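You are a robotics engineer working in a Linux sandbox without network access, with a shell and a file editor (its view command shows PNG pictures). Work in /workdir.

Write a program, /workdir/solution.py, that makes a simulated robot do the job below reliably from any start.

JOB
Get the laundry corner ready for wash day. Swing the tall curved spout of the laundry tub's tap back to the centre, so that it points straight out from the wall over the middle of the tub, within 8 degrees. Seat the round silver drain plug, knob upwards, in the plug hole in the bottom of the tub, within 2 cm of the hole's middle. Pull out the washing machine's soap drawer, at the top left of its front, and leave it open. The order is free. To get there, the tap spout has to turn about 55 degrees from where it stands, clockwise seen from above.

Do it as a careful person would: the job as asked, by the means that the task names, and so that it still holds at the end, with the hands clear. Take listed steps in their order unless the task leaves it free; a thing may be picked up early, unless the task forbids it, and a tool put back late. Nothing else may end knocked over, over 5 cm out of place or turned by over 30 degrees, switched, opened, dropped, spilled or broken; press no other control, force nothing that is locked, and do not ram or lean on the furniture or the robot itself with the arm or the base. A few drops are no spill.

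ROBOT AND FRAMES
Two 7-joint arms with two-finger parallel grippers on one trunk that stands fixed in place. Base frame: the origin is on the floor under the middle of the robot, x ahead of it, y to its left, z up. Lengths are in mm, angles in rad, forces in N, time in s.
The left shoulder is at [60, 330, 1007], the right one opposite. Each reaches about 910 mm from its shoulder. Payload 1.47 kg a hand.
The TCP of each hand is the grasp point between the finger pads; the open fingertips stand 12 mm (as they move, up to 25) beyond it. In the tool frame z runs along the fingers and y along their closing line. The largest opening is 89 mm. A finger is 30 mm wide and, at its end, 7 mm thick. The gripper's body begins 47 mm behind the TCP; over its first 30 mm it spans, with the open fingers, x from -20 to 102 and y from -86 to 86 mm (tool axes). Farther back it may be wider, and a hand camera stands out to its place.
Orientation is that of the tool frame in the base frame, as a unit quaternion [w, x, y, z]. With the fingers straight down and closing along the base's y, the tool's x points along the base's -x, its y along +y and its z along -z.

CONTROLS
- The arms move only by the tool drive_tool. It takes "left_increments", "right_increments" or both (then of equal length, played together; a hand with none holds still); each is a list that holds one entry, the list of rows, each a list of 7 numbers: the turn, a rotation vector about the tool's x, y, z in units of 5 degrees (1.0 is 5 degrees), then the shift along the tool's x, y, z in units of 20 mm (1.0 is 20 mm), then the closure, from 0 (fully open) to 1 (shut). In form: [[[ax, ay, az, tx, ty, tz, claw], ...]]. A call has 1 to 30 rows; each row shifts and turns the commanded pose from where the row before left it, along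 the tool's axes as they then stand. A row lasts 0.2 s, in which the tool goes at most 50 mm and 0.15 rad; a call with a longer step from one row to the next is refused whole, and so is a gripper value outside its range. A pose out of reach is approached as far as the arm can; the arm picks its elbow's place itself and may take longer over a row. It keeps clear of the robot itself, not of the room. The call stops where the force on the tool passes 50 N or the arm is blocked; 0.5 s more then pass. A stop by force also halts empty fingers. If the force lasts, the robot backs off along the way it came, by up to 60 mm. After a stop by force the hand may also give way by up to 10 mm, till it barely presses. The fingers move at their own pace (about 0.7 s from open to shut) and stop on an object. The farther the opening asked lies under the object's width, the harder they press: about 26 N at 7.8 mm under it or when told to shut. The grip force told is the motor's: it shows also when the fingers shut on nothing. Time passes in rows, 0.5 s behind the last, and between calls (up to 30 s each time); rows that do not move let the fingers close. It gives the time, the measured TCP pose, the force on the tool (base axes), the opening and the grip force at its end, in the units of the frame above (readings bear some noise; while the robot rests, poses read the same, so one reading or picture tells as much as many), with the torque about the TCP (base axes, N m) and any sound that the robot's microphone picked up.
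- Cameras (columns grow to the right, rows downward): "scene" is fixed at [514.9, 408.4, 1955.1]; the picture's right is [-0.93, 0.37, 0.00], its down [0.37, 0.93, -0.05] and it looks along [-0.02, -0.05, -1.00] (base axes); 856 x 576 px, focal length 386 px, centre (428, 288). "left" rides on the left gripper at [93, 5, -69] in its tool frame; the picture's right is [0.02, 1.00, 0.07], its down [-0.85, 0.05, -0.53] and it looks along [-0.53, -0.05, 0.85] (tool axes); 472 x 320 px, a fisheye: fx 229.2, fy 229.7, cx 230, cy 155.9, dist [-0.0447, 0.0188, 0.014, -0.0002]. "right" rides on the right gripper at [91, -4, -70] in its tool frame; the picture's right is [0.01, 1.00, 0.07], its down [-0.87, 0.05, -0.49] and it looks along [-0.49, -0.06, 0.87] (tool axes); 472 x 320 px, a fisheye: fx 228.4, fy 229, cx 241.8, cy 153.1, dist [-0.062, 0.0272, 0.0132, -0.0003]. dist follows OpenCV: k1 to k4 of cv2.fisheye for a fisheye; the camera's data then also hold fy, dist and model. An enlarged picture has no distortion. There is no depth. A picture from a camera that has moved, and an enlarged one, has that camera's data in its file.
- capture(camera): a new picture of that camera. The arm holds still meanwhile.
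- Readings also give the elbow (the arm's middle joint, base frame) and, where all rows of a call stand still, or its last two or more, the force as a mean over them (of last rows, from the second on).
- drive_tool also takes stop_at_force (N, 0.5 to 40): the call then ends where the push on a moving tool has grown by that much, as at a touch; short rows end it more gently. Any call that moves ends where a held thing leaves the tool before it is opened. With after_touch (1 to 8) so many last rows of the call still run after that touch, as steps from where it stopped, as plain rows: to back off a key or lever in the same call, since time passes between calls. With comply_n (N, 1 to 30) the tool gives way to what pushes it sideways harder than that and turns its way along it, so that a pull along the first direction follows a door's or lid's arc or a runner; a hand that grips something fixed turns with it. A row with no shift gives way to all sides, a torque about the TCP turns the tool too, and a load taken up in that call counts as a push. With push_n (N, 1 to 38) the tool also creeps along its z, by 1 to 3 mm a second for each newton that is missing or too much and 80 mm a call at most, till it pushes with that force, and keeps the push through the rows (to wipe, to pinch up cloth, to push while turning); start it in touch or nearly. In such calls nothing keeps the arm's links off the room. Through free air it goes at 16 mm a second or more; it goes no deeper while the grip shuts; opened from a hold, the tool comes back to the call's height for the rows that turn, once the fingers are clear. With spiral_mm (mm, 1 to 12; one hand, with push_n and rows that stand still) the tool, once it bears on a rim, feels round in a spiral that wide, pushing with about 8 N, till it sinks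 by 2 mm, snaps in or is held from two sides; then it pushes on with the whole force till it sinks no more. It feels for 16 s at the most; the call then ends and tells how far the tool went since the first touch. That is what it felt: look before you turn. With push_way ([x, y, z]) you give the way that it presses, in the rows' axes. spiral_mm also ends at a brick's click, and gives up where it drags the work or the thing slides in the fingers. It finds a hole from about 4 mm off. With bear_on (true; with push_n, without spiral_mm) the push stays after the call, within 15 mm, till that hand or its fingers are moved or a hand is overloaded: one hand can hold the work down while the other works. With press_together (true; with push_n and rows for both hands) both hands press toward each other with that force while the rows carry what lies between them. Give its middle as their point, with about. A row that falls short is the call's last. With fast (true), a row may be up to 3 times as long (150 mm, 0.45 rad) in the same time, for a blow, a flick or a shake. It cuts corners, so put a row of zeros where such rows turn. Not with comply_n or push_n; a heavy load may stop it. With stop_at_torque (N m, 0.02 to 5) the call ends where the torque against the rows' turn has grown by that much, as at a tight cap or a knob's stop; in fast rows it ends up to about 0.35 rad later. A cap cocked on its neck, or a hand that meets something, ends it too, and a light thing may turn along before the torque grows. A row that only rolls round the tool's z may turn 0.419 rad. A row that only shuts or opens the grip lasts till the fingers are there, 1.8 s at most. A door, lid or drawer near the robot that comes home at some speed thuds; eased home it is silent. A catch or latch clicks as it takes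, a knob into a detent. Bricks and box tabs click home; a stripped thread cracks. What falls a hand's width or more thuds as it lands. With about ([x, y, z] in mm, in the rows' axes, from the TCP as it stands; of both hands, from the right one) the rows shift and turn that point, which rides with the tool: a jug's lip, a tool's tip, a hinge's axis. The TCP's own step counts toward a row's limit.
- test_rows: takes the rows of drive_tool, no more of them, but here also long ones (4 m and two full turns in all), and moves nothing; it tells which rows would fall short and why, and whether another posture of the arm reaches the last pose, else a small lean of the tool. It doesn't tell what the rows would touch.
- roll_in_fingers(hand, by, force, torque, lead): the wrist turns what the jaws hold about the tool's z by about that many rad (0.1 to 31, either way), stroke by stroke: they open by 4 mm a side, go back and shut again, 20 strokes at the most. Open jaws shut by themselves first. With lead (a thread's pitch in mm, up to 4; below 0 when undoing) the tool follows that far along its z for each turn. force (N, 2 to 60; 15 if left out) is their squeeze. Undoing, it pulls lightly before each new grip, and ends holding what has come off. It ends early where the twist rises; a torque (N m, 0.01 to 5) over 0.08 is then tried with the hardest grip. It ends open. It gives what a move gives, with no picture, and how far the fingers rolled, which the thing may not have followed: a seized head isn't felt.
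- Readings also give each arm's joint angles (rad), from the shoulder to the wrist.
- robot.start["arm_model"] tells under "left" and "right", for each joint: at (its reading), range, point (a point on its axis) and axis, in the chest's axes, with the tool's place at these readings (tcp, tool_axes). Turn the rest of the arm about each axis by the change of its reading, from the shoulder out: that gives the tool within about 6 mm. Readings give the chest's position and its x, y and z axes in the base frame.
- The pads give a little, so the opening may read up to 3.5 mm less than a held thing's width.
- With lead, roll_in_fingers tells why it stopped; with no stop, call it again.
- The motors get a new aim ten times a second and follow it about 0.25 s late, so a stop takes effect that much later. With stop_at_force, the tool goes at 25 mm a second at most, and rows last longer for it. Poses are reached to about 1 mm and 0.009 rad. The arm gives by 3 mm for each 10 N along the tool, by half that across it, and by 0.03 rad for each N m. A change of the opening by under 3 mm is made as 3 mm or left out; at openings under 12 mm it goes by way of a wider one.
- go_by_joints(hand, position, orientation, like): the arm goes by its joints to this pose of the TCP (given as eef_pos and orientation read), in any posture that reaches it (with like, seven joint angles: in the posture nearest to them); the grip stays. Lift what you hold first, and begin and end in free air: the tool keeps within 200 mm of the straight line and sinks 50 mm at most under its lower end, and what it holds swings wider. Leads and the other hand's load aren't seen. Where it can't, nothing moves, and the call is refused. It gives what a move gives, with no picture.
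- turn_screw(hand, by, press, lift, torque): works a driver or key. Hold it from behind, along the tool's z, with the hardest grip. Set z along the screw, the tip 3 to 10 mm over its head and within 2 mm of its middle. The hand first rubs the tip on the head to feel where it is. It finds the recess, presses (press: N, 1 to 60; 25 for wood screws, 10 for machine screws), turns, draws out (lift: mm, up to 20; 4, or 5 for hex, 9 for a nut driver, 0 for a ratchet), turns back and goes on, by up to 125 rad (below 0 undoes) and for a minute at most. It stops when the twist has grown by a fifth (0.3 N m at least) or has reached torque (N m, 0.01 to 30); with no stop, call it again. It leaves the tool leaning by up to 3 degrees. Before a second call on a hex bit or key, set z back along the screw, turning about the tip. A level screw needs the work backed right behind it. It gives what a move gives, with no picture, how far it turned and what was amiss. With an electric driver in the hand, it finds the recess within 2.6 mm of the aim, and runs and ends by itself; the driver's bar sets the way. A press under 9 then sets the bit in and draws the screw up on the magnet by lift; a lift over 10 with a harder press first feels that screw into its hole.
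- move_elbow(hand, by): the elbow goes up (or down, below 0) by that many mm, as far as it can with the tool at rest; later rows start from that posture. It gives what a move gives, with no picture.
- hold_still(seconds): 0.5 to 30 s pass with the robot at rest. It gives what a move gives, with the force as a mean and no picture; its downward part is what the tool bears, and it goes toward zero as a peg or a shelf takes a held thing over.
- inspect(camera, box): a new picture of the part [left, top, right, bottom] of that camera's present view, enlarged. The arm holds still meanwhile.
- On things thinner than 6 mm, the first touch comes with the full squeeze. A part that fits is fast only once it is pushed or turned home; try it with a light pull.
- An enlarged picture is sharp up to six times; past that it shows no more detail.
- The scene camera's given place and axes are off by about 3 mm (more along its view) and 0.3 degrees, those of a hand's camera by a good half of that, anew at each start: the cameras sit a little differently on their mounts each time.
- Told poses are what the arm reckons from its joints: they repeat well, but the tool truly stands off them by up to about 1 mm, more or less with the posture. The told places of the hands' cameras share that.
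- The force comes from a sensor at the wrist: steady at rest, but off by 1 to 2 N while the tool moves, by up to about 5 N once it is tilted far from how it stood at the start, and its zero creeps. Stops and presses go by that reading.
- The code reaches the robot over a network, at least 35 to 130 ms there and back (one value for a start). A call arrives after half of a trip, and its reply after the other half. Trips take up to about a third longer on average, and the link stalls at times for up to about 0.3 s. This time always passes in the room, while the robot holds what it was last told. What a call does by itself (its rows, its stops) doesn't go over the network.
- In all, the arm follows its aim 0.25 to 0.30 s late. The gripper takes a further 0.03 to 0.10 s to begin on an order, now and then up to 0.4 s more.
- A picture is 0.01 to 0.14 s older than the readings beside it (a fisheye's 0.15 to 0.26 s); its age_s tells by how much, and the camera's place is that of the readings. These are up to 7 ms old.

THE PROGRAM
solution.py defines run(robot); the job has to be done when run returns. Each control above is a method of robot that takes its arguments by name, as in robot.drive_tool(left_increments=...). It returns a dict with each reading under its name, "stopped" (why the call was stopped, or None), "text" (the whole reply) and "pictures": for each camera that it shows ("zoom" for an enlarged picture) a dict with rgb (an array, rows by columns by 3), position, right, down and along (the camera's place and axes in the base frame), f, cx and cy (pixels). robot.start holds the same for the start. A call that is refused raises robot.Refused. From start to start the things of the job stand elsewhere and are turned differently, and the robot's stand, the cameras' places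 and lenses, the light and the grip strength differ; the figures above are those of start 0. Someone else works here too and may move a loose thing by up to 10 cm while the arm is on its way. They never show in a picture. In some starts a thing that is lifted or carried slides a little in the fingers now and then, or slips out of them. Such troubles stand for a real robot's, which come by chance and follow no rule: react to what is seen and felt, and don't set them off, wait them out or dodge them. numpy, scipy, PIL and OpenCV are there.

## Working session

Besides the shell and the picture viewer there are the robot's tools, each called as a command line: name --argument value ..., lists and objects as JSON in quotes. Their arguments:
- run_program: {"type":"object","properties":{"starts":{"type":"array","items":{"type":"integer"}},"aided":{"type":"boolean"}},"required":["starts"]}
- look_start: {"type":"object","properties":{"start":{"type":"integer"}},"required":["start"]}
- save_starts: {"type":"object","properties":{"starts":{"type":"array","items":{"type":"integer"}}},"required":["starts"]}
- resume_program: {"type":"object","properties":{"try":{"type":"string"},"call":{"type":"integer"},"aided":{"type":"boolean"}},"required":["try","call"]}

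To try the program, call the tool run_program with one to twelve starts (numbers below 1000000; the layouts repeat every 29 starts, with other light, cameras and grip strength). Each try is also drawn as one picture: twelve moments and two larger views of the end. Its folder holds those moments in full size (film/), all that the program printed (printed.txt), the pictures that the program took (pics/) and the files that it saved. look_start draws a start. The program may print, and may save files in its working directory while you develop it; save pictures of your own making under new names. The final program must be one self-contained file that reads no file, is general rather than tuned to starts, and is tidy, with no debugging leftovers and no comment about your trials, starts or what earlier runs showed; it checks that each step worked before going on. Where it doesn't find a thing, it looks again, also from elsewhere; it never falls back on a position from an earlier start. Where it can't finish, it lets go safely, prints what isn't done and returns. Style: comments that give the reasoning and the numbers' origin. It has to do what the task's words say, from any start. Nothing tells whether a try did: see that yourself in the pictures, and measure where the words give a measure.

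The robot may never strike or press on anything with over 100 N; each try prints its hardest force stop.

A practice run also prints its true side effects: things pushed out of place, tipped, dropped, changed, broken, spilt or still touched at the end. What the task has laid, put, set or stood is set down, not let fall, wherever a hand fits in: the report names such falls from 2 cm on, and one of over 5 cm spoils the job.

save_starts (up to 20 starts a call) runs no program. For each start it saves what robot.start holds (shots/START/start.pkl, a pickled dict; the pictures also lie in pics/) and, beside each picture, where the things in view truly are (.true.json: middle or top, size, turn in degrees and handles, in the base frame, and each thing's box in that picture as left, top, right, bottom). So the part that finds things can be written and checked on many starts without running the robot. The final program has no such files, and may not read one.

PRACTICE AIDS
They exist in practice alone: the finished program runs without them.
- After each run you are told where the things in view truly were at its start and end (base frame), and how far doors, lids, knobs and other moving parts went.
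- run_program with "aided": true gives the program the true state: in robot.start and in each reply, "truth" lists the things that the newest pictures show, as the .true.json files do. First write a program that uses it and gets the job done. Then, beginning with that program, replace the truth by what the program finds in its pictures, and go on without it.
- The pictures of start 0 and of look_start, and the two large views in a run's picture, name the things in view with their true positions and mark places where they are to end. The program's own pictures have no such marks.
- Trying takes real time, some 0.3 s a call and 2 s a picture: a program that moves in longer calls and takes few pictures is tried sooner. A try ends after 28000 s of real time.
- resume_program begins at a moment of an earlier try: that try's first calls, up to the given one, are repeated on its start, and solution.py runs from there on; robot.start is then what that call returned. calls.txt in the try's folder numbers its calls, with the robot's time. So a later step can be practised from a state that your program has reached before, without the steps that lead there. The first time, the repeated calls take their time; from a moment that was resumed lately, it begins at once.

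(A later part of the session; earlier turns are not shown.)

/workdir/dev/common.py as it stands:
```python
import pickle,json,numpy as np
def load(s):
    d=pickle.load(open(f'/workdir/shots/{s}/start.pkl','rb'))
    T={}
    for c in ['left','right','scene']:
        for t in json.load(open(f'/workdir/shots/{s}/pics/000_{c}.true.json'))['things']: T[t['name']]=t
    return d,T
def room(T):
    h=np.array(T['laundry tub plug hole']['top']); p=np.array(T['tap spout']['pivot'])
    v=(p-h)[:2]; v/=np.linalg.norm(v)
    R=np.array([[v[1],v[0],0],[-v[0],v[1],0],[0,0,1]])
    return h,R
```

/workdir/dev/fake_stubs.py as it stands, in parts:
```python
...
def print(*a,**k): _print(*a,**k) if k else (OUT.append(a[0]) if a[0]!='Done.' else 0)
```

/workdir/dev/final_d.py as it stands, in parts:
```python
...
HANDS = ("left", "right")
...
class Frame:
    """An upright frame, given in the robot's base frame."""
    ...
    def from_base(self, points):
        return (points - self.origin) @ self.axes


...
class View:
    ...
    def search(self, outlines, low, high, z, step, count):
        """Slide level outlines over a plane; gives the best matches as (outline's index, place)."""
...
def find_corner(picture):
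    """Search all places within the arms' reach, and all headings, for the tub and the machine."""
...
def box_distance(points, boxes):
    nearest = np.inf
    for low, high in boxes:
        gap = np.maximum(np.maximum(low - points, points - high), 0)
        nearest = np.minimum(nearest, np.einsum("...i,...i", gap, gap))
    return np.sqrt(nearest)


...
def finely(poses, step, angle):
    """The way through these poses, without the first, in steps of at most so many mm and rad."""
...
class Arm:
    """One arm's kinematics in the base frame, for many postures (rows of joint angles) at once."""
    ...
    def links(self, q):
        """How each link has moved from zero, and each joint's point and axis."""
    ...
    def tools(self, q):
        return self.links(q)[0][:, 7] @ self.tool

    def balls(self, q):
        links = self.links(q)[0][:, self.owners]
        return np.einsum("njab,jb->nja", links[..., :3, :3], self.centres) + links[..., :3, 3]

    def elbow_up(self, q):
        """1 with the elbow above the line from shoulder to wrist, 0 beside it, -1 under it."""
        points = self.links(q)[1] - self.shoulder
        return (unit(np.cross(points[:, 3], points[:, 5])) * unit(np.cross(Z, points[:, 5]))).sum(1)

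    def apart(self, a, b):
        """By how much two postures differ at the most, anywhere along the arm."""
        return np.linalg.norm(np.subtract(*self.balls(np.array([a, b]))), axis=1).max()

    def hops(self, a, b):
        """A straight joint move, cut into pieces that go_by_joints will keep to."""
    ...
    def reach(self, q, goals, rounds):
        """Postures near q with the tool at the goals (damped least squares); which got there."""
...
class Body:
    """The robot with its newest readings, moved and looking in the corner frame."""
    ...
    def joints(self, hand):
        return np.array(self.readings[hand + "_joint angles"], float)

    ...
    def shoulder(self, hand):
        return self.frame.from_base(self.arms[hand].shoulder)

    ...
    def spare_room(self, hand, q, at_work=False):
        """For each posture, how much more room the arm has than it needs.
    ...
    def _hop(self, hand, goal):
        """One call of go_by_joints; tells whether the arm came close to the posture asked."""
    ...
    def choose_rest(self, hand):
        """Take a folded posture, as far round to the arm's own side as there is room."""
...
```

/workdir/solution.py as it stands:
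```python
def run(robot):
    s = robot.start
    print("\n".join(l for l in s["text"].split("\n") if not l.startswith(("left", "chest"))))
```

```bash
cd /workdir && cp dev/final_d.py solution.py && cd dev && cat > t_like.py <<'EOF'
from lib import *
d,T=load(610)
A={h:Arm(d,h) for h in HANDS}; a=A['right']
print(np.array(d['arm_model']['right']['range']).T); print(np.array(d['arm_model']['left']['range']).T)
q0=np.array([-0.412, 1.108, 0.442, 1.845, -1.192, -0.623, 1.442]); q1=np.array([1.529, 1.871, -1.082, 2.122, -2.644, 1.684, -0.229])
q,ok=a.reach(q0[None],a.tools(q1[None]),40); print(q,ok)
rows=[]
for f in sorted(glob.glob('/workdir/runs/*/log.txt')):
    for l in open(f):
        if l.startswith('LIKE'):
            h=l.split()[1]; b,w,g=[np.array(eval(x)) for x in re.findall(r'\[.*?\]',l)]
            rows.append((A[h].apart(w,g),f[14:-8],h,b,w,g))
print(len(rows))
for r in sorted(rows,key=lambda r:-r[0])[:14]: print('%.0f'%r[0],*r[1:])
Q={h:[] for h in HANDS}
for f in sorted(glob.glob('/workdir/runs/*/log.txt')):
    for l in open(f):
        m=re.search(r'go_by (\w) .* q \[(.*?)\] dq ([\d.]+)',l)
        if m: Q['left' if m[1]=='l' else 'right'].append([*map(float,m[2].split()),float(m[3])])
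for h in HANDS: print(h,len(Q[h])); print(np.percentile(Q[h],[0,1,5,50,95,99,100],axis=0))
EOF
OMP_NUM_THREADS=1 python3 t_like.py
```

```text
[[-3.05 -2.02 -3.05 -0.05 -3.05 -1.66 -3.05]
 [ 3.05  2.06  3.05  3.16  3.05  3.11  3.05]]
[[-3.05 -2.02 -3.05 -0.05 -3.05 -1.66 -3.05]
 [ 3.05  2.06  3.05  3.16  3.05  3.11  3.05]]
[[-0.36  1.47  0.53  1.75 -1.18 -1.1   1.32]] [ True]
47
280 013_start12 right [-1.32 -0.71 -0.19  1.83  0.04  0.83  0.41] [-0.8  -1.23 -0.06  1.73  0.01  0.73 -0.06] [-1.96 -0.98 -0.37  1.62  1.41  1.41 -0.73]
202 028_start12 left [-0.94  0.38  0.5   1.54  1.37 -0.85 -1.03] [-0.69  0.68 -0.01  1.55  1.31 -1.24 -0.87] [ 0.05  1.17 -1.33  1.47  2.41 -0.55 -1.22]
197 020_start12 left [-0.81  0.59  0.42  1.19  1.8  -0.89 -1.95] [-0.68  0.69 -0.01  1.52  1.33 -1.25 -0.89] [ 0.04  1.17 -1.32  1.43  2.42 -0.58 -1.24]
164 020_start12 left [-0.01 -0.34 -0.52  1.66  0.    1.16 -1.  ] [-0.35  0.18 -0.26  1.59  0.66 -0.04 -0.94] [-1.03  0.49  0.83  0.88  2.25 -0.53 -2.98]
150 013_start12 right [ 1.17 -0.7  -0.19  2.   -0.68  1.46 -2.32] [ 1.13 -1.47 -0.42  1.76 -0.99  2.64 -2.55] [ 0.65 -1.2  -0.67  1.84 -0.82  2.23 -2.91]
137 028_start12 left [-0.01 -0.33 -0.51  1.66 -0.01  1.02 -1.01] [-0.24 -0.   -0.34  1.63  0.43  0.07 -0.96] [-2.38 -0.48  1.39  1.51  1.48  0.46 -1.53]
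116 016_start104 left [ 0.65  0.93 -1.1   1.09 -0.17  1.5   1.74] [ 0.58  1.36 -1.49  1.01 -0.21  1.38  1.52] [ 0.4   1.02 -0.76  0.96 -0.93  1.59  1.78]
106 013_start12 left [ 0.18  1.04 -1.38  1.3   0.14  1.41  0.4 ] [-0.06  1.65 -1.88  1.28  0.31  1.1   1.26] [-0.02  1.28 -1.47  1.28 -0.3   1.1   1.58]
101 017_start128 left [ 0.91  0.14 -1.67  1.24  0.13  1.14  0.68] [ 0.91  1.37 -1.53  1.17 -0.04  0.27  1.41] [ 0.8   1.05 -1.06  1.09 -1.    0.46  1.91]
93 015_start1 left [ 0.62  1.61 -1.87  1.1   0.33  1.04  1.28] [ 0.45  1.87 -2.38  1.06  0.92  1.22  1.07] [ 0.62  1.61 -1.87  1.1   0.33  1.04  1.28]
80 013_start1 left [ 0.83  0.47 -0.89  1.29 -0.14  1.5   1.8 ] [ 0.65  1.38 -1.54  1.11 -0.15  1.01  1.5 ] [ 0.58  1.12 -1.13  1.08 -0.67  1.12  1.72]
75 015_start1 left [ 0.81  0.46 -0.87  1.29 -0.15  1.5   1.81] [ 0.65  1.38 -1.54  1.11 -0.15  1.01  1.5 ] [ 0.59  1.14 -1.16  1.07 -0.63  1.11  1.71]
73 015_start1 left [ 0.62  1.61 -1.87  1.1   0.33  1.04  1.28] [ 0.5   1.82 -2.25  1.07  0.8   1.17  1.1 ] [ 0.62  1.61 -1.87  1.1   0.33  1.04  1.28]
53 017_start124 right [ 1.21  1.19 -2.    2.51  1.79  0.47  0.14] [ 1.35  1.4  -2.08  2.46  1.78  0.7   0.16] [ 1.44  1.24 -2.06  2.45  1.72  0.54  0.13]
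left 1255
[[-2.4  -1.3  -2.5   0.7  -2.6  -1.5  -3.    0.  ]
 [-1.6  -0.8  -1.88  0.9  -1.85 -1.2  -2.5   0.  ]
 [-1.2  -0.6  -1.4   1.1  -0.9  -0.9  -2.2   0.  ]
 [-0.4   0.   -0.2   1.7  -0.1   1.4   1.28  0.02]
 [ 0.8   1.    0.4   2.2   0.7   2.    2.4   0.09]
 [ 1.    1.34  0.85  2.5   1.95  2.25  2.5   0.47]
 [ 1.4   1.61  1.4   2.9   2.9   2.3   2.6   2.14]]
right 1208
[[-2.   -1.4  -2.7   0.6  -2.5  -1.3  -2.9   0.  ]
 [-1.4  -1.1  -2.3   1.1  -1.39 -1.   -2.5   0.  ]
 [-1.   -0.8  -1.4   1.4  -0.66 -0.56 -2.3   0.  ]
 [-0.   -0.    0.    1.9   0.2   1.   -0.8   0.02]
 [ 1.4   1.1   1.    2.7   2.3   2.    1.9   0.1 ]
 [ 2.2   1.4   1.3   2.8   2.5   2.1   2.5   0.42]
 [ 2.5   1.6   1.7   2.9   2.7   2.2   2.6   1.41]]
```

```bash
cd /workdir/dev && cat > t_like2.py <<'EOF'
from lib import *
d,T=load(610)
A={h:Arm(d,h) for h in HANDS}
def feat(h,q):
    a=A[h]; q=np.array(q,float)[None]; c=a.balls(q)[0]
    G=np.linalg.norm(c[:,None]-c[None],axis=2)-a.radii[:,None]-a.radii[None]
    cam=len(ARM_BALLS)+7; body=slice(len(ARM_BALLS)+2,len(ARM_BALLS)+6)
    fore=(a.owners==4)|(a.owners==5)
    trunk=(box_distance(c[2:],TRUNK_BOXES)-a.radii[2:]).min()
    pts=a.links(q)[1][0]
    return np.array([a.elbow_up(q)[0],G[cam,fore].min(),G[body][:,fore].min(),G[a.owners>=5][:,a.owners<=2].min(),trunk,pts[3,2]-a.shoulder[2],(pts[3,1]-a.shoulder[1])*(1 if h=='left' else -1)])
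if __name__=='__main__':
  print('elbow_up cam-fore body-fore outer-inner trunk elbowdz elbowout')
  print('610',feat('right',[-0.36,1.47,0.53,1.75,-1.18,-1.1,1.32]),'got',feat('right',[1.529, 1.871, -1.082, 2.122, -2.644, 1.684, -0.229]))
  rows=[]
  for f in sorted(glob.glob('/workdir/runs/*/log.txt')):
    for l in open(f):
        if l.startswith('LIKE'):
            h=l.split()[1]; b,w,g=[np.array(eval(x)) for x in re.findall(r'\[.*?\]',l)]
            rows.append((A[h].apart(w,g),f[14:-8],h,b,w,g))
  for r in sorted(rows,key=lambda r:-r[0])[:14]: print('%.0f'%r[0],r[1],r[2],feat(r[2],r[4]),'got',feat(r[2],r[5]))
  R=[]
  for f in sorted(glob.glob('/workdir/runs/*/log.txt')):
    for l in open(f):
        m=re.search(r'go_by (\w) .* q \[(.*?)\] dq ([\d.]+)',l)
        if m:
            h='left' if m[1]=='l' else 'right'; q=[*map(float,m[2].split())]; R.append(np.r_[feat(h,q),q,h=='left'])
  R=np.array(R); print(np.percentile(R[:,:7],[0,0.3,1,5,50],axis=0))
  print(R[np.argsort(R[:,12])[:24]])
EOF
OMP_NUM_THREADS=1 python3 t_like2.py
```

```text
elbow_up cam-fore body-fore outer-inner trunk elbowdz elbowout
610 [  0.77 135.3  100.8  232.09 134.1  -15.55  79.47] got [  -0.09  187.61  108.52  192.25   67.89 -110.19 -270.46]
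280 013_start12 right [  -0.98  184.7   106.55  233.89   64.62  147.79 -183.23] got [  -0.31  190.95  114.05  242.93   63.27  202.96 -207.89]
202 028_start12 left [  1.   166.39 111.79 249.   134.1  195.68 143.37] got [  0.43 185.64 107.17 255.06 134.1  101.85  36.57]
197 020_start12 left [  1.   166.14 111.49 251.54 134.1  192.07 144.07] got [  0.44 185.31 106.94 257.29 134.1  102.39  40.58]
164 020_start12 left [  1.   189.73 111.11 246.14 134.1  279.46  47.2 ] got [  0.89 123.27 103.87 280.24 134.1  241.79 124.63]
150 013_start12 right [ -0.76  29.65  57.06 196.12 134.1   76.31 268.79] got [ -0.19  67.22 102.71 213.62 134.1  145.62 181.51]
137 028_start12 left [  1.   189.6  110.9  242.66 134.1  293.07  28.66] got [  0.78 178.56 103.69 251.92 134.1  263.78 -50.9 ]
116 016_start104 left [   0.17  127.78  102.57  277.41  134.1    58.17 -114.42] got [  0.8  118.69 105.2  278.72 134.1  120.59 -71.77]
106 013_start12 left [ -0.29 138.2  100.76 266.45 134.1   -6.28  65.99] got [  0.25 125.66 103.22 266.52 134.1   77.67  57.01]
101 017_start128 left [   0.14  132.15  101.88  271.49  134.1    55.67 -195.13] got [   0.63  115.14  107.14  274.85  134.1   123.17 -159.36]
93 015_start1 left [ -0.75 146.42  99.92 275.93 134.1  -50.23 -93.31] got [  -0.28  137.59  100.86  274.57  134.1     3.3  -129.17]
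80 013_start1 left [   0.13  128.73  102.49  274.22  134.1    55.17 -133.16] got [   0.56  120.88  104.65  275.16  134.1   107.87 -110.79]
75 015_start1 left [   0.13  128.73  102.49  274.22  134.1    55.17 -133.16] got [   0.54  121.25  104.53  275.34  134.1   104.43 -111.72]
73 015_start1 left [  -0.65  144.88  100.04  275.6   134.1   -40.77 -103.72] got [  -0.28  137.59  100.86  274.57  134.1     3.3  -129.17]
53 017_start124 right [   0.06  179.53  104.04  147.82  134.1    74.14 -267.56] got [   0.24  180.39  104.41  149.24  134.1   117.17 -260.93]
[[  -0.91   71.76   92.37   21.88   23.72  -54.57 -281.3 ]
 [  -0.19   94.8    92.37   52.78   50.19   17.65 -253.2 ]
 [   0.21  106.79   99.4    80.37   74.8    30.76 -214.52]
 [   0.43  107.46   99.66  114.15  134.1   109.91 -146.86]
 [   0.99  158.66  103.44  236.58  134.1   276.9    -1.37]]
[[   0.88  110.36   96.71  156.36  134.1   252.82   21.21    0.2     0.5    -1.4     2.4    -0.3    -1.5     2.1     1.  ]
 [   1.    119.47   97.29  252.73  134.1   286.9     1.83    0.3     0.1    -0.5     1.5    -0.1    -1.5    -0.4     1.  ]
 [   0.94  136.91   99.36  252.74  134.1   237.85   -1.79    0.2     0.5    -0.7     1.5    -0.5    -1.4     0.9     1.  ]
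 [   0.51  110.41  107.12  156.34  134.1   187.72   39.11    0.      1.     -2.3     2.4    -0.     -1.4     2.1     1.  ]
 [   0.31  139.83   99.72  156.35  134.1   117.27 -157.19    0.8     1.2    -1.8     2.4    -0.3    -1.3     1.1     1.  ]
 [   0.32  137.71  100.11  142.21  134.1   121.98 -156.88    0.8     1.2    -1.9     2.5    -0.3    -1.3     1.2     1.  ]
 [   0.99  152.68  113.45   71.09  134.1   281.79   68.23    0.9    -0.5     0.2     2.4     2.7    -1.3    -0.6     0.  ]
 [   1.    137.71  100.11  182.83  134.1   293.88   40.91   -0.4    -0.1    -1.1     2.2    -0.8    -1.3     1.2     1.  ]
 [   0.48  121.05  104.16  169.88  134.1   168.33   26.87    0.1     1.     -1.8     2.3     0.     -1.3     1.7     1.  ]
 [   0.98  156.73  112.82  227.42  134.1   214.48   41.13   -0.3     0.6     0.4     1.8     1.     -1.3    -0.8     1.  ]
 [   0.91  152.68  113.45   37.86  122.43  238.1  -177.8     1.6     0.8    -2.7     2.7    -2.4    -1.3    -0.6     0.  ]
 [   0.95  152.76  113.66  195.07  134.1   237.84  141.25   -1.1     0.5     0.7     2.1     0.6    -1.3    -0.6     1.  ]
 [   0.88  152.68  113.45   52.72  134.1   261.53 -140.56    1.7     0.6    -2.3     2.6    -2.4    -1.3    -0.6     0.  ]
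 [   0.11  124.57  103.14  142.21  134.1    66.52 -146.16    0.7     1.4    -1.9     2.5    -0.4    -1.2     1.6     1.  ]
 [   1.    172.71  111.4   252.7   134.1   190.24  147.45   -0.7     0.7    -0.      1.5     1.3    -1.2    -0.9     1.  ]
 [   0.74  147.63   99.52  265.36  134.1   159.89   19.26    0.1     0.9    -1.      1.3    -0.5    -1.2     1.      1.  ]
 [   1.    162.47  106.47   90.57  134.1   282.16   82.      1.1    -0.5     0.1     2.5     2.6    -1.2    -0.1     0.  ]
 [   1.    172.71  111.4   245.09  134.1   190.24  147.45   -0.7     0.7    -0.      1.6     1.3    -1.2    -0.9     1.  ]
 [   0.98  172.71  111.4   252.69  134.1   191.75  122.48   -0.5     0.7    -0.3     1.5     1.5    -1.2    -0.9     1.  ]
 [   0.99  170.71  112.86  245.11  134.1   213.46   25.86   -0.2     0.6     0.3     1.6     1.     -1.2    -0.8     1.  ]
 [   1.    159.16  102.07   58.92  125.34  282.29   91.01    1.3    -0.5    -0.      2.6     2.5    -1.2     0.3     0.  ]
 [   1.    112.56  107.93  127.56  134.1   292.97   46.78   -0.6    -0.     -0.5     2.6    -0.7    -1.2     2.      1.  ]
 [   1.    165.72  112.04   75.19  134.1   282.29   84.17    1.1    -0.5     0.      2.5     2.6    -1.2    -0.5     0.  ]
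 [   1.    168.87  114.32  227.41  134.1   232.43  138.91   -0.9     0.5     0.2     1.8     1.1    -1.2    -0.7     1.  ]]
```

```bash
cd /workdir && grep -n -B3 -A8 "LIKE left \[-0.9" runs/028_start12/log.txt | cut -c1-210 | head -30; cat dev/exp4.py | head -30; cat > dev/exp5.py <<'EOF'

def run(robot):
    body = Body(robot); h = 'right'; a = body.arms[h]
    q0 = body.joints(h); q1 = np.array([1.529, 1.871, -1.082, 2.122, -2.644, 1.684, -0.229])
    goal = a.tools(q1[None]); q = a.reach(q0[None], goal, 40)[0][0]
    way = finely([body.commanded[h], goal[0]], 20, 0.1); rows = []
    for x, y in zip([body.commanded[h], *way], way):
        c = np.linalg.inv(x) @ y
        rows.append(np.r_[Rotation.from_matrix(c[:3, :3]).as_rotvec(degrees=True) / 5, c[:3, 3] / 20, 0].tolist())
    print(robot.test_rows(right_increments=[rows])['text'])
    np.set_printoptions(precision=2)
    for s in (0.25, 0.5, 0.75, 1):
        w = q0 + s * (q - q0)
        try: ok = body._hop(h, w)
        except Trouble as e: ok = str(e)
        print(s, ok, w, body.joints(h), body.readings['time'])
        if ok is not True: print(body.readings['text']); break
EOF
cat src/[a-f]_*.py dev/exp5.py | sed '/^ *DBG(.*)$/d' > solution.py
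```

```text
52-  #39 go_by l t 66.90 p [ 609.8  628.4 1389.9] F [-0.4  0.2  0.2] w 88.90 q [-1.2  0.1  1.   1.5  1.4 -0.5 -1.2] dq 0.09
53-  #40 go_by l t 69.00 p [ 483.9  845.2 1207. ] F [ 0.  -0.2 -0.2] w 88.90 q [-0.9  0.4  0.5  1.5  1.4 -0.8 -1. ] dq 0.06
54-  #41 go_by l t 72.60 p [ 352.1  899.6 1105. ] F [-0.3 -0.2  0. ] w 88.90 q [ 0.1  1.2 -1.3  1.5  2.4 -0.6 -1.2] dq 1.32
55:LIKE left [-0.941, 0.375, 0.504, 1.543, 1.372, -0.848, -1.03] [-0.692, 0.676, -0.007, 1.55, 1.311, -1.242, -0.872] [0.052, 1.173, -1.328, 1.466, 2.41, -0.552, -1.222]
56-  #42 go_by l t 74.60 p [ 342.5  875.  1126.6] F [ 0.1 -0.1 -0.1] w 88.90 q [ 0.   1.1 -1.2  1.5  2.1 -0.8 -1.2] dq 0.01
57-  #43 go_by l t 75.60 p [ 355.7  843.1 1167.7] F [ 0.  -0.4 -0.1] w 88.90 q [-0.   0.9 -1.   1.5  1.9 -1.  -1.1] dq 0.01
58-  #44 go_by l t 76.70 p [ 362.5  854.6 1141.9] F [ 0.  -0.4 -0.1] w 88.90 q [-0.1  0.8 -0.7  1.5  1.7 -1.1 -1.1] dq 0.03
59-  #45 go_by l t 77.70 p [ 378.   855.7 1136.4] F [-0.1 -0.7 -0.2] w 88.90 q [-0.3  0.8 -0.5  1.5  1.6 -1.2 -1. ] dq 0.01
60-  #46 go_by l t 78.80 p [ 362.6  881.2 1109.8] F [-0.1 -0.5  0.1] w 88.90 q [-0.5  0.7 -0.3  1.5  1.5 -1.2 -0.9] dq 0.01
61-  #47 go_by l t 80.00 p [ 351.8  899.8 1104.7] F [-0.1 -0.6 -0.3] w 88.90 q [-0.7  0.7 -0.   1.6  1.3 -1.2 -0.9] dq 0.03
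62-  #48 drive l t 85.30 p [ 334.5  957.6 1104.9] F [-0.2 -0.2  0. ] w 88.90 q [-0.7  0.8 -0.1  1.4  1.3 -1.1 -0.9] 
63-  #49 drive l t 87.10 p [ 335.4  957.1 1104.4] F [ 0.5 -0.4 -0.1] w 22.20 q [-0.7  0.8 -0.1  1.4  1.3 -1.1 -0.9] 
def _run(robot):
    np.set_printoptions(precision=2)
    b = Body(robot); b.frame=Frame(546,600,557,-50); b.spout=55; b.park('right'); a=b.arms['left']
    def go(q,tag=''):
        q=np.array(q)
        try: b._swing('left',q)
        except robot.Refused as e: print('refused',e)
        print(tag,q,b.joints('left'),'%.2f'%abs(q-b.joints('left')).max(),b.readings['left_elbow'], a.links(q[None])[1][0,3].round())
    go([0.826, 0.469, -0.894, 1.292, -0.14, 1.501, 1.798])
    L=np.array([0.653, 1.376, -1.541, 1.106, -0.15, 1.014, 1.499]); go(L); go(L); go(L)
    T=a.tools(L[None]); q=b.joints('left'); d=unit(L-np.array([0.583, 1.119, -1.133, 1.08, -0.67, 1.121, 1.716]))
    for sg in [-1]*4+[1]*12:
        n=a.reach((q+sg*0.2*d)[None],T,20)[0][0]; d=unit(n-q)*sg; q=n; go(q,sg)
    print(b.readings['text'][:60])
```

resume_program --try "042_start610" --call 84

```text
start 610: the program ran to its end; ended at 156 s after 2 calls; force stops 0; side effects: none; picture: runs/046_start610/film.png
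truly, at the start (base frame, mm): tap spout middle [762.0, 696.0, 1137.0], turned to 55.0 degrees (shut 0.0, open 60.0); plug middle [828.0, -80.0, 870.0], turned 37.0 degrees; laundry tub plug hole top [546.0, 600.0, 557.0], turned -50.0 degrees; washing machine soap drawer middle [712.0, 57.0, 776.0], slid to 26.6 (shut 0.0, open 200.0)
truly, at the end (base frame, mm): tap spout middle [696.0, 723.0, 1137.0], turned to 0.7 degrees (shut 0.0, open 60.0); plug middle [551.0, 601.0, 570.0], turned 59.0 degrees; laundry tub plug hole top [546.0, 600.0, 557.0], turned -50.0 degrees; washing machine soap drawer middle [712.0, 57.0, 776.0], slid to 26.6 (shut 0.0, open 200.0); washing machine program dial middle [777.0, -124.0, 783.0], turned to 0.0 degrees (shut 0.0, open 315.0); washing machine door middle [787.0, -124.0, 449.0], turned to 0.0 degrees (shut 0.0, open 130.0); scrubbing brush middle [990.0, 116.0, 899.0], turned -48.0 degrees; fuse box cover middle [-132.0, 448.0, 1413.0], turned to -0.0 degrees (shut 0.0, open 100.0)
truly, parts that move: tap spout turns from 0 (shut) to 60 (open) degrees: 55 at the start, 0.7 to 55 on the way, 0.7 at the end; washing machine soap drawer slides from 0 (shut) to 200 (open) mm: 26.6 at the start, 26.6 to 26.6 on the way, 26.6 at the end; washing machine program dial turns from 0 (shut) to 315 (open) degrees: 0 at the start, 0 to 0 on the way, 0 at the end; washing machine power button slides from 0 (shut) to 2 (open) mm: -0 at the start, -0 to -0 on the way, -0 at the end; washing machine door turns from 0 (shut) to 130 (open) degrees: 0 at the start, 0 to 0 on the way, 0 at the end; washing machine start button slides from 0 (shut) to 2 (open) mm: -0 at the start, -0 to -0 on the way, -0 at the end; fuse box cover turns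 from 0 (shut) to 100 (open) degrees: -0 at the start, -0 to -0 on the way, -0 at the end
every row is in reach
0.25 True [-0.4   1.2   0.46  1.82 -1.19 -0.74  1.41] [-0.41  1.2   0.47  1.83 -1.18 -0.73  1.4 ] 155.8
time: 155.8
left_eef_pos: [221.1, 607.4, 1207.4]
left_orientation: [-0.002, -0.13, 0.992, 0.001]
left_wrist_force: [0.3, -0.4, 0.2]
left_wrist_torque: [0.06, 0.04, 0.0]
left_width: 88.8
left_finger_force: 0.2
left_joint angles: [-1.388, -0.428, 0.229, 1.738, 0.093, 1.82, 2.244]
left_elbow: [57.9, 254.1, 1294.9]
right_eef_pos: [644.8, -108.6, 753.6]
right_orientation: [-0.522, 0.802, -0.2, 0.209]
right_wrist_force: [0.1, 0.1, 0.3]
right_wrist_torque: [0.02, 0.03, -0.02]
right_width: 88.8
right_finger_force: 0.2
right_joint angles: [-0.407, 1.199, 0.473, 1.833, -1.178, -0.733, 1.395]
right_elbow: [335.9, -423.0, 1070.0]
chest position: [-0.0, 0.2, 1007.1]
chest axes: [[1.0, 0.0, 0.0], [0.0, 1.0, 0.0], [0.0, 0.0, 1.0]]
```

```bash
cd /workdir && cat > dev/exp5.py <<'EOF'

def run(robot):
    import pickle
    np.set_printoptions(precision=2, suppress=True, linewidth=200)
    body = Body(robot); h = 'right'; a = body.arms[h]; body.frame = Frame(549.6, 599, 558.5, -50.14); body.drawer = 31
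    q0 = body.joints(h); q1 = np.array([1.529, 1.871, -1.082, 2.122, -2.644, 1.684, -0.229])
    q = a.reach(q0[None], a.tools(q1[None]), 40)[0][0]
    log = []
    def hop(w):
        b = body.joints(h); t = body.readings['time']
        try: ok = bool(body._hop(h, w))
        except Trouble as e: ok = False; print(e)
        log.append((b, w, body.joints(h), body.readings['time'] - t))
        return ok
    def creep(w):
        for _ in range(60):
            d = w - body.joints(h)
            if abs(d).max() < 0.04: return
            hop(body.joints(h) + d * min(1, 0.3 / abs(d).max()))
        print('no way back')
    # null space direction at the goal
    J = lambda p: a.tools(p[None])
    n = a.reach((q + 0.1 * np.eye(7)[2])[None], J(q), 30)[0][0] - q; n /= abs(n).max()
    off = np.eye(7)[0] * -1.3
    for k in (0, 0.1, -0.1, 0.2, -0.2, 0.3, -0.3):
        w = a.reach((q + k * n)[None], J(q), 30)[0][0]
        creep(q0 + off)
        ok = hop(w + off)
        print(k, ok, 'apart %.0f' % a.apart(q, w), w + off, body.joints(h))
    pickle.dump(log, open('hops.pkl', 'wb'))
EOF
cat src/[a-f]_*.py dev/exp5.py | sed '/^ *DBG(.*)$/d' > solution.py
```

```text
(no output)
```

resume_program --try "042_start610" --call 84

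```text
start 610: the program ran to its end; ended at 267 s after 69 calls; force stops 0; side effects: none; picture: runs/047_start610/film.png
truly, at the start (base frame, mm): tap spout middle [762.0, 696.0, 1137.0], turned to 55.0 degrees (shut 0.0, open 60.0); plug middle [828.0, -80.0, 870.0], turned 37.0 degrees; laundry tub plug hole top [546.0, 600.0, 557.0], turned -50.0 degrees; washing machine soap drawer middle [712.0, 57.0, 776.0], slid to 26.6 (shut 0.0, open 200.0)
truly, at the end (base frame, mm): tap spout middle [696.0, 723.0, 1137.0], turned to 0.7 degrees (shut 0.0, open 60.0); plug middle [551.0, 601.0, 570.0], turned 59.0 degrees; laundry tub plug hole top [546.0, 600.0, 557.0], turned -50.0 degrees; washing machine soap drawer middle [712.0, 57.0, 776.0], slid to 26.6 (shut 0.0, open 200.0)
truly, parts that move: tap spout turns from 0 (shut) to 60 (open) degrees: 55 at the start, 0.7 to 55 on the way, 0.7 at the end; washing machine soap drawer slides from 0 (shut) to 200 (open) mm: 26.6 at the start, 26.6 to 26.6 on the way, 26.6 at the end; washing machine program dial turns from 0 (shut) to 315 (open) degrees: 0 at the start, 0 to 0 on the way, 0 at the end; washing machine power button slides from 0 (shut) to 2 (open) mm: -0 at the start, -0 to -0 on the way, -0 at the end; washing machine door turns from 0 (shut) to 130 (open) degrees: 0 at the start, 0 to 0 on the way, 0 at the end; washing machine start button slides from 0 (shut) to 2 (open) mm: -0 at the start, -0 to -0 on the way, -0 at the end
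0 False apart 0 [-1.66  1.47  0.53  1.75 -1.18 -1.1   1.32] [ 0.15  1.73 -1.04  2.14 -2.77  1.75 -0.35]
0.1 False apart 31 [-1.76  1.54  0.63  1.77 -1.25 -1.    1.26] [ 0.15  1.74 -1.05  2.13 -2.76  1.75 -0.34]
-0.1 False apart 30 [-1.56  1.43  0.43  1.74 -1.11 -1.19  1.38] [-1.9   1.15  0.78  2.01  2.    0.89 -1.74]
0.2 False apart 63 [-1.85  1.61  0.72  1.78 -1.31 -0.89  1.21] [ 0.17  1.74 -1.05  2.14 -2.76  1.74 -0.33]
-0.2 False apart 59 [-1.46  1.39  0.32  1.72 -1.04 -1.28  1.45] [-1.7   1.01  0.57  2.03  2.09  1.06 -1.65]
0.3 False apart 95 [-1.94  1.69  0.8   1.79 -1.38 -0.79  1.16] [ 0.15  1.73 -1.04  2.13 -2.76  1.75 -0.34]
-0.3 False apart 86 [-1.35  1.37  0.21  1.7  -0.97 -1.36  1.52] [-1.71  1.01  0.58  2.03  2.08  1.06 -1.66]
```

```bash
cd /workdir/dev && cat > t_like3.py <<'EOF'
from t_like2 import *
def pf(h,b,w):
    a=A[h]; T=a.tools(np.linspace(b,w,21)); P=T[:,:3,3]; d=P[-1]-P[0]
    stray=np.linalg.norm(P-np.linspace(P[0],P[-1],21),axis=1).max(); sag=P[[0,-1],2].min()-P[:,2].min()
    rot=Rotation.from_matrix(T[0,:3,:3].T@T[-1,:3,:3]).magnitude()
    return np.array([np.linalg.norm(d),d[2],stray,sag,rot])
if __name__=='__main__':
  for b,w,g,t in pickle.load(open('/workdir/runs/047_start610/hops.pkl','rb'))[:34]:
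    print('%4.0f'%A['right'].apart(w,g),'%.1f'%t,w,pf('right',b,w),pf('right',b,g) if abs(w-g).max()>0.3 else '')
  b,w,g=[-0.941, 0.375, 0.504, 1.543, 1.372, -0.848, -1.03],[-0.692, 0.676, -0.007, 1.55, 1.311, -1.242, -0.872],[0.052, 1.173, -1.328, 1.466, 2.41, -0.552, -1.222]
  print(pf('left',b,w),pf('left',b,g))
EOF
OMP_NUM_THREADS=1 python3 t_like3.py
```

```text
   5 1.2 [-0.71  1.11  0.44  1.84 -1.19 -0.62  1.44] [187.76   0.     7.05   0.     0.3 ] 
   5 1.2 [-1.03  1.11  0.46  1.84 -1.2  -0.61  1.44] [191.42  -0.36   7.32   0.     0.31] 
   2 1.2 [-1.34  1.12  0.46  1.84 -1.21 -0.61  1.44] [195.44  -0.69   7.63   0.     0.31] 
   2 1.2 [-1.65  1.11  0.45  1.84 -1.2  -0.62  1.44] [198.7   -0.07   7.89   0.     0.32] 
   3 1.7 [-1.71  1.11  0.44  1.84 -1.19 -0.62  1.44] [38.35 -0.93  0.29  0.    0.06] 
 461 4.3 [-1.66  1.47  0.53  1.75 -1.18 -1.1   1.32] [84.01 10.78 12.31  0.    0.54] [ 84.23  11.   512.11 330.56   0.53]
   4 1.1 [-0.08  1.65 -0.86  2.1  -2.57  1.45 -0.12] [194.14 -62.56  12.28   0.     0.73] 
   2 2.0 [-0.31  1.58 -0.67  2.06 -2.36  1.15  0.12] [183.38 -87.23  13.05   0.     0.75] 
   2 1.2 [-0.55  1.51 -0.48  2.02 -2.16  0.85  0.35] [161.   -95.85  13.87   0.     0.77] 
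   1 2.0 [-0.78  1.43 -0.29  1.99 -1.96  0.55  0.57] [135.14 -75.53  14.6    0.     0.78] 
   3 1.2 [-1.02  1.34 -0.11  1.95 -1.77  0.25  0.8 ] [127.5  -25.25  15.3    0.49   0.79] 
   9 1.3 [-1.25  1.26  0.08  1.92 -1.56 -0.05  1.01] [152.61  47.07  15.92   0.     0.79] 
   4 1.2 [-1.49  1.18  0.27  1.88 -1.35 -0.39  1.27] [204.59 132.65  18.2    0.     0.8 ] 
   4 1.1 [-1.71  1.11  0.44  1.84 -1.19 -0.62  1.44] [194.53 151.88  10.61   0.     0.6 ] 
 474 4.1 [-1.76  1.54  0.63  1.77 -1.25 -1.    1.26] [84.66  9.99 14.22  2.26  0.54] [ 85.06  10.71 514.58 332.77   0.54]
   5 1.2 [-0.08  1.66 -0.86  2.1  -2.56  1.45 -0.11] [194.43 -61.99  12.29   0.     0.73] 
   2 1.4 [-0.31  1.59 -0.68  2.06 -2.36  1.15  0.12] [184.39 -87.01  13.13   0.     0.75] 
   0 1.9 [-0.54  1.51 -0.49  2.02 -2.16  0.85  0.35] [162.03 -96.16  13.93   0.     0.77] 
   2 1.2 [-0.78  1.43 -0.3   1.99 -1.96  0.55  0.57] [136.69 -76.61  14.75   0.     0.79] 
   4 2.0 [-1.02  1.35 -0.11  1.95 -1.76  0.26  0.8 ] [128.01 -25.58  15.33   0.46   0.79] 
   9 1.2 [-1.25  1.26  0.07  1.92 -1.55 -0.05  1.01] [152.6   46.39  16.     0.     0.79] 
   5 1.2 [-1.49  1.18  0.26  1.88 -1.35 -0.38  1.25] [201.5  130.06  17.65   0.     0.79] 
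   5 1.4 [-1.71  1.11  0.44  1.84 -1.19 -0.62  1.44] [197.72 154.95  11.25   0.     0.62] 
 195 4.7 [-1.56  1.43  0.43  1.74 -1.11 -1.19  1.38] [84.55 10.89 12.85  0.    0.53] [ 84.75  10.85 195.98 152.92   0.53]
   3 2.0 [-1.88  1.14  0.74  2.    1.7   0.75 -1.44] [ 56.97 -42.26   3.19   0.     0.28] 
   1 1.1 [-1.85  1.13  0.7   1.98  1.41  0.61 -1.15] [ 55.37 -44.8    3.11   0.     0.26] 
   5 1.2 [-1.84  1.13  0.68  1.97  1.1   0.47 -0.85] [ 53.73 -39.98   3.03   0.     0.23] 
   2 1.2 [-1.81  1.12  0.63  1.95  0.82  0.34 -0.56] [ 51.78 -28.61   2.99   0.     0.21] 
   1 1.1 [-1.79  1.11  0.6   1.93  0.53  0.21 -0.26] [ 49.4  -12.7    2.98   0.     0.19] 
   6 1.2 [-1.78  1.11  0.57  1.92  0.23  0.06  0.04] [47.04  5.13  3.01  0.39  0.17] 
  10 1.2 [-1.76  1.1   0.54  1.9  -0.01 -0.07  0.28] [44.06 19.13  2.92  0.    0.15] 
   6 1.2 [-1.74  1.1   0.53  1.89 -0.19 -0.2   0.47] [41.25 27.37  2.73  0.    0.13] 
   4 1.1 [-1.73  1.1   0.51  1.88 -0.44 -0.32  0.71] [40.71 31.87  2.7   0.    0.13] 
   3 1.1 [-1.72  1.1   0.48  1.87 -0.73 -0.44  1.  ] [42.92 31.67  2.73  0.    0.14] 
[ 174.62 -101.71   25.93    0.      0.65] [ 173.76 -100.83  207.23  145.78    0.65]
```

```bash
cd /workdir && python3 - <<'EOF'
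s=open('dev/exp5.py').read()
i=s.index("    for k in (0, 0.1")
s=s[:i]+'''    def test(tag, b, w):
        creep(b + off); ok = hop(w + off)
        print(tag, ok, b, w, '' if ok else body.joints(h) - off)
    creep(q0 + off)
    for s in (0.5, 0.7, 0.8, 0.9, 1.2): test('to %.1f' % s, q0, q0 + s * (q - q0))
    for s in (0.9, 0.5, 0.3, 0.2, 0.1, -0.3): test('from %.1f' % s, q0 + s * (q - q0), q)
    test('reverse', q, q0)
    for j in range(1, 7):
        for sg in (-0.5, 0.5): test('j%d %.1f' % (j, sg), q + sg * np.eye(7)[j], q)
    pickle.dump(log, open('hops.pkl', 'wb'))
'''
open('dev/exp6.py','w').write(s)
EOF
cat src/[a-f]_*.py dev/exp6.py | sed '/^ *DBG(.*)$/d' > solution.py
```

```text
(no output)
```

resume_program --try "042_start610" --call 84

```text
start 610: the program ran to its end; ended at 444 s after 238 calls; force stops 0; side effects: none; picture: runs/048_start610/film.png
truly, at the start (base frame, mm): tap spout middle [762.0, 696.0, 1137.0], turned to 55.0 degrees (shut 0.0, open 60.0); plug middle [828.0, -80.0, 870.0], turned 37.0 degrees; laundry tub plug hole top [546.0, 600.0, 557.0], turned -50.0 degrees; washing machine soap drawer middle [712.0, 57.0, 776.0], slid to 26.6 (shut 0.0, open 200.0)
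truly, at the end (base frame, mm): tap spout middle [696.0, 723.0, 1137.0], turned to 0.7 degrees (shut 0.0, open 60.0); plug middle [551.0, 601.0, 570.0], turned 59.0 degrees; laundry tub plug hole top [546.0, 600.0, 557.0], turned -50.0 degrees; washing machine soap drawer middle [712.0, 57.0, 776.0], slid to 26.6 (shut 0.0, open 200.0)
truly, parts that move: tap spout turns from 0 (shut) to 60 (open) degrees: 55 at the start, 0.7 to 55 on the way, 0.7 at the end; washing machine soap drawer slides from 0 (shut) to 200 (open) mm: 26.6 at the start, 26.6 to 26.6 on the way, 26.6 at the end; washing machine program dial turns from 0 (shut) to 315 (open) degrees: 0 at the start, 0 to 0 on the way, 0 at the end; washing machine power button slides from 0 (shut) to 2 (open) mm: -0 at the start, -0 to -0 on the way, -0 at the end; washing machine door turns from 0 (shut) to 130 (open) degrees: 0 at the start, 0 to 0 on the way, 0 at the end; washing machine start button slides from 0 (shut) to 2 (open) mm: -0 at the start, -0 to -0 on the way, -0 at the end
1  1.77 -1.18 -1.    1.35] [-1.04  2.04  1.22  2.13 -0.24 -0.22 -0.35]
to 0.9 False [-0.41  1.11  0.44  1.84 -1.19 -0.62  1.44] [-0.36  1.44  0.52  1.76 -1.18 -1.05  1.33] [ 1.5   1.83 -1.1   2.13 -2.74  1.7  -0.26]
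to 1.2 False [-0.41  1.11  0.44  1.84 -1.19 -0.62  1.44] [-0.35  1.55  0.55  1.73 -1.18 -1.19  1.3 ] [-0.58  1.18  0.73  2.04  2.    1.04 -1.77]
from 0.9 True [-0.36  1.44  0.52  1.76 -1.18 -1.05  1.33] [-0.36  1.47  0.53  1.75 -1.18 -1.1   1.32] 
from 0.5 True [-0.39  1.29  0.49  1.8  -1.19 -0.86  1.38] [-0.36  1.47  0.53  1.75 -1.18 -1.1   1.32] 
from 0.3 False [-0.4   1.22  0.47  1.82 -1.19 -0.77  1.41] [-0.36  1.47  0.53  1.75 -1.18 -1.1   1.32] [ 1.46  1.74 -1.05  2.14 -2.76  1.74 -0.34]
from 0.2 False [-0.4   1.18  0.46  1.83 -1.19 -0.72  1.42] [-0.36  1.47  0.53  1.75 -1.18 -1.1   1.32] [ 1.45  1.74 -1.05  2.14 -2.77  1.75 -0.34]
from 0.1 False [-0.41  1.14  0.45  1.84 -1.19 -0.67  1.43] [-0.36  1.47  0.53  1.75 -1.18 -1.1   1.32] [ 1.46  1.73 -1.04  2.14 -2.76  1.75 -0.35]
from -0.3 False [-0.43  1.    0.42  1.87 -1.2  -0.48  1.48] [-0.36  1.47  0.53  1.75 -1.18 -1.1   1.32] [ 1.46  1.73 -1.05  2.14 -2.77  1.74 -0.34]
reverse True [-0.36  1.47  0.53  1.75 -1.18 -1.1   1.32] [-0.41  1.11  0.44  1.84 -1.19 -0.62  1.44] 
j1 -0.5 True [-0.36  0.97  0.53  1.75 -1.18 -1.1   1.32] [-0.36  1.47  0.53  1.75 -1.18 -1.1   1.32] 
j1 0.5 True [-0.36  1.97  0.53  1.75 -1.18 -1.1   1.32] [-0.36  1.47  0.53  1.75 -1.18 -1.1   1.32] 
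j2 -0.5 True [-0.36  1.47  0.03  1.75 -1.18 -1.1   1.32] [-0.36  1.47  0.53  1.75 -1.18 -1.1   1.32] 
j2 0.5 True [-0.36  1.47  1.03  1.75 -1.18 -1.1   1.32] [-0.36  1.47  0.53  1.75 -1.18 -1.1   1.32] 
j3 -0.5 True [-0.36  1.47  0.53  1.25 -1.18 -1.1   1.32] [-0.36  1.47  0.53  1.75 -1.18 -1.1   1.32] 
j3 0.5 True [-0.36  1.47  0.53  2.25 -1.18 -1.1   1.32] [-0.36  1.47  0.53  1.75 -1.18 -1.1   1.32] 
no way back
j4 -0.5 True [-0.36  1.47  0.53  1.75 -1.68 -1.1   1.32] [-0.36  1.47  0.53  1.75 -1.18 -1.1   1.32] 
j4 0.5 True [-0.36  1.47  0.53  1.75 -0.68 -1.1   1.32] [-0.36  1.47  0.53  1.75 -1.18 -1.1   1.32] 
no way back
j5 -0.5 True [-0.36  1.47  0.53  1.75 -1.18 -1.6   1.32] [-0.36  1.47  0.53  1.75 -1.18 -1.1   1.32] 
j5 0.5 True [-0.36  1.47  0.53  1.75 -1.18 -0.6   1.32] [-0.36  1.47  0.53  1.75 -1.18 -1.1   1.32] 
j6 -0.5 True [-0.36  1.47  0.53  1.75 -1.18 -1.1   0.82] [-0.36  1.47  0.53  1.75 -1.18 -1.1   1.32] 
j6 0.5 True [-0.36  1.47  0.53  1.75 -1.18 -1.1   1.82] [-0.36  1.47  0.53  1.75 -1.18 -1.1   1.32]
```

```bash
cd /workdir && head -3 runs/048_start610/printed.txt; cat > dev/exp7.py <<'EOF'

def run(robot):
    import pickle
    body = Body(robot); h = 'right'; a = body.arms[h]
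    body.frame = find_corner(robot.start['pictures']['scene'])[0]; body.drawer = 40; body.spout = 55
    for hand in ('right', 'left'): body.choose_rest(hand)
    rng = np.random.default_rng(int(abs(body.frame.numbers[2]) * 1000))
    lo, hi = np.array([-2.0, -0.8, -2.0, 0.8, -2.6, -1.5, -2.8]), np.array([-0.4, 1.6, 2.0, 2.7, 2.6, 2.2, 2.8])
    log = []
    while len(log) < 700:
        b = body.joints(h)
        for k in range(3000):
            w = b + (rng.uniform(lo, hi) - b) * rng.uniform(0.1, 0.9) * rng.random(7) ** 0.7
            w = a.hops(b, w)[0] if a.elbow_up(w[None])[0] > 0.4 else None
            if w is None: continue
            line_ = np.linspace(b, w, 10)
            far = box_distance(body.frame.from_base(a.balls(line_)), ROOM_BOXES).min(axis=1)
            room = body.spare_room(h, line_)
            if far.min() >= min(330, far[0]) and room.min() >= min(25, room[0]) and a.elbow_up(w[None])[0] > min(0.4, a.elbow_up(b[None])[0]): break
        t = body.readings['time']
        try: body._hop(h, w)
        except Trouble as e: print(e)
        log.append((b, w, body.joints(h), body.readings['time'] - t))
    pickle.dump(log, open('hops.pkl', 'wb'))
    print(sum(a.apart(w, g) > 60 for b, w, g, t in log), 'wild of', len(log))
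EOF
cat src/[a-f]_*.py dev/exp7.py | sed '/^ *DBG(.*)$/d' > solution.py
```

```text
to 0.5 True [-0.41  1.11  0.44  1.84 -1.19 -0.62  1.44] [-0.39  1.29  0.49  1.8  -1.19 -0.86  1.38] 
to 0.7 False [-0.41  1.11  0.44  1.84 -1.19 -0.62  1.44] [-0.37  1.36  0.5   1.78 -1.18 -0.95  1.36] [-1.    1.94  1.19  2.12 -0.32 -0.24 -0.21]
to 0.8 False [-0.41  1.11  0.44  1.84 -1.19 -0.62  1.44] [-0.37  1.4   0.51  1.77 -1.18 -1.    1.35] [-1.04  2.04  1.22  2.13 -0.24 -0.22 -0.35]
```

run_program --starts '[610,523,1,30]' --aided true

```text
start 610: the program ran to its end; ended at 1234 s after 703 calls; force stops 0; side effects: none; picture: runs/049_start610/film.png
truly, at the start (base frame, mm): tap spout middle [762.0, 696.0, 1137.0], turned to 55.0 degrees (shut 0.0, open 60.0); plug middle [828.0, -80.0, 870.0], turned 37.0 degrees; laundry tub plug hole top [546.0, 600.0, 557.0], turned -50.0 degrees; washing machine soap drawer middle [712.0, 57.0, 776.0], slid to 26.6 (shut 0.0, open 200.0)
truly, at the end (base frame, mm): tap spout middle [762.0, 696.0, 1137.0], turned to 55.0 degrees (shut 0.0, open 60.0); plug middle [828.0, -80.0, 870.0], turned 37.0 degrees; laundry tub plug hole top [546.0, 600.0, 557.0], turned -50.0 degrees; washing machine soap drawer middle [712.0, 57.0, 776.0], slid to 26.6 (shut 0.0, open 200.0)
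truly, parts that move: tap spout turns from 0 (shut) to 60 (open) degrees: 55 at the start, 55 to 55 on the way, 55 at the end; washing machine soap drawer slides from 0 (shut) to 200 (open) mm: 26.6 at the start, 26.6 to 26.6 on the way, 26.6 at the end
3 wild of 700

start 523: the program ran to its end; ended at 1215 s after 704 calls; force stops 0; side effects: none; picture: runs/049_start523/film.png
truly, at the start (base frame, mm): tap spout middle [762.0, 696.0, 1124.0], turned to 55.0 degrees (shut 0.0, open 60.0); plug middle [828.0, -80.0, 858.0], turned 37.0 degrees; laundry tub plug hole top [546.0, 600.0, 544.0], turned -50.0 degrees; washing machine soap drawer middle [732.0, 73.0, 764.0], slid to 0.0 (shut 0.0, open 200.0); service area breaker middle [-75.0, 521.0, 1423.0], turned to 28.0 degrees (shut -28.0, open 28.0); fuse box cover middle [-132.0, 448.0, 1401.0], turned to -0.0 degrees (shut 0.0, open 100.0)
truly, at the end (base frame, mm): tap spout middle [762.0, 696.0, 1124.0], turned to 55.0 degrees (shut 0.0, open 60.0); plug middle [828.0, -80.0, 858.0], turned 37.0 degrees; laundry tub plug hole top [546.0, 600.0, 544.0], turned -50.0 degrees; washing machine soap drawer middle [732.0, 73.0, 764.0], slid to 0.0 (shut 0.0, open 200.0); service area breaker middle [-75.0, 521.0, 1423.0], turned to 28.0 degrees (shut -28.0, open 28.0); fuse box cover middle [-132.0, 448.0, 1401.0], turned to -0.0 degrees (shut 0.0, open 100.0)
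truly, parts that move: tap spout turns from 0 (shut) to 60 (open) degrees: 55 at the start, 55 to 55 on the way, 55 at the end; washing machine soap drawer slides from 0 (shut) to 200 (open) mm: 0 at the start, 0 to 0 on the way, 0 at the end; service area breaker turns from -28 (shut) to 28 (open) degrees: 28 at the start, 28 to 28 on the way, 28 at the end; fuse box cover turns from 0 (shut) to 100 (open) degrees: -0 at the start, -0 to -0 on the way, -0 at the end
2 wild of 700

start 1: the program ran to its end; ended at 1213 s after 704 calls; force stops 0; side effects: none; picture: runs/049_start1/film.png
truly, at the start (base frame, mm): tap spout middle [762.0, 696.0, 1137.0], turned to 55.0 degrees (shut 0.0, open 60.0); plug middle [828.0, -80.0, 871.0], turned 37.0 degrees; laundry tub plug hole top [546.0, 600.0, 557.0], turned -50.0 degrees; washing machine soap drawer middle [703.0, 50.0, 777.0], slid to 37.4 (shut 0.0, open 200.0); service area breaker middle [-75.0, 521.0, 1436.0], turned to 28.0 degrees (shut -28.0, open 28.0); fuse box cover middle [-132.0, 448.0, 1414.0], turned to -0.0 degrees (shut 0.0, open 100.0)
truly, at the end (base frame, mm): tap spout middle [762.0, 696.0, 1137.0], turned to 55.0 degrees (shut 0.0, open 60.0); plug middle [828.0, -80.0, 871.0], turned 37.0 degrees; laundry tub plug hole top [546.0, 600.0, 557.0], turned -50.0 degrees; washing machine soap drawer middle [703.0, 50.0, 777.0], slid to 37.4 (shut 0.0, open 200.0); service area breaker middle [-75.0, 521.0, 1436.0], turned to 28.0 degrees (shut -28.0, open 28.0); fuse box cover middle [-132.0, 448.0, 1414.0], turned to -0.0 degrees (shut 0.0, open 100.0)
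truly, parts that move: tap spout turns from 0 (shut) to 60 (open) degrees: 55 at the start, 55 to 55 on the way, 55 at the end; washing machine soap drawer slides from 0 (shut) to 200 (open) mm: 37.4 at the start, 37.4 to 37.4 on the way, 37.4 at the end; service area breaker turns from -28 (shut) to 28 (open) degrees: 28 at the start, 28 to 28 on the way, 28 at the end; fuse box cover turns from 0 (shut) to 100 (open) degrees: -0 at the start, -0 to -0 on the way, -0 at the end; washing machine program dial turns from 0 (shut) to 315 (open) degrees: 0 at the start, 0 to 0 on the way, 0 at the end
0 wild of 700

start 30: the program ran to its end; ended at 1213 s after 704 calls; force stops 0; side effects: none; picture: runs/049_start30/film.png
truly, at the start (base frame, mm): tap spout middle [762.0, 696.0, 1139.0], turned to 55.0 degrees (shut 0.0, open 60.0); plug middle [828.0, -80.0, 872.0], turned 37.0 degrees; laundry tub plug hole top [546.0, 600.0, 559.0], turned -50.0 degrees; washing machine soap drawer middle [732.0, 73.0, 778.0], slid to 0.0 (shut 0.0, open 200.0); fuse box cover middle [-132.0, 448.0, 1416.0], turned to -0.0 degrees (shut 0.0, open 100.0)
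truly, at the end (base frame, mm): tap spout middle [762.0, 696.0, 1139.0], turned to 55.0 degrees (shut 0.0, open 60.0); plug middle [828.0, -80.0, 872.0], turned 37.0 degrees; laundry tub plug hole top [546.0, 600.0, 559.0], turned -50.0 degrees; washing machine soap drawer middle [732.0, 73.0, 778.0], slid to 0.0 (shut 0.0, open 200.0); fuse box cover middle [-132.0, 448.0, 1416.0], turned to -0.0 degrees (shut 0.0, open 100.0)
truly, parts that move: tap spout turns from 0 (shut) to 60 (open) degrees: 55 at the start, 55 to 55 on the way, 55 at the end; washing machine soap drawer slides from 0 (shut) to 200 (open) mm: 0 at the start, 0 to 0 on the way, 0 at the end; fuse box cover turns from 0 (shut) to 100 (open) degrees: -0 at the start, -0 to -0 on the way, -0 at the end; washing machine program dial turns from 0 (shut) to 315 (open) degrees: 0 at the start, 0 to 0 on the way, 0 at the end
3 wild of 700
```

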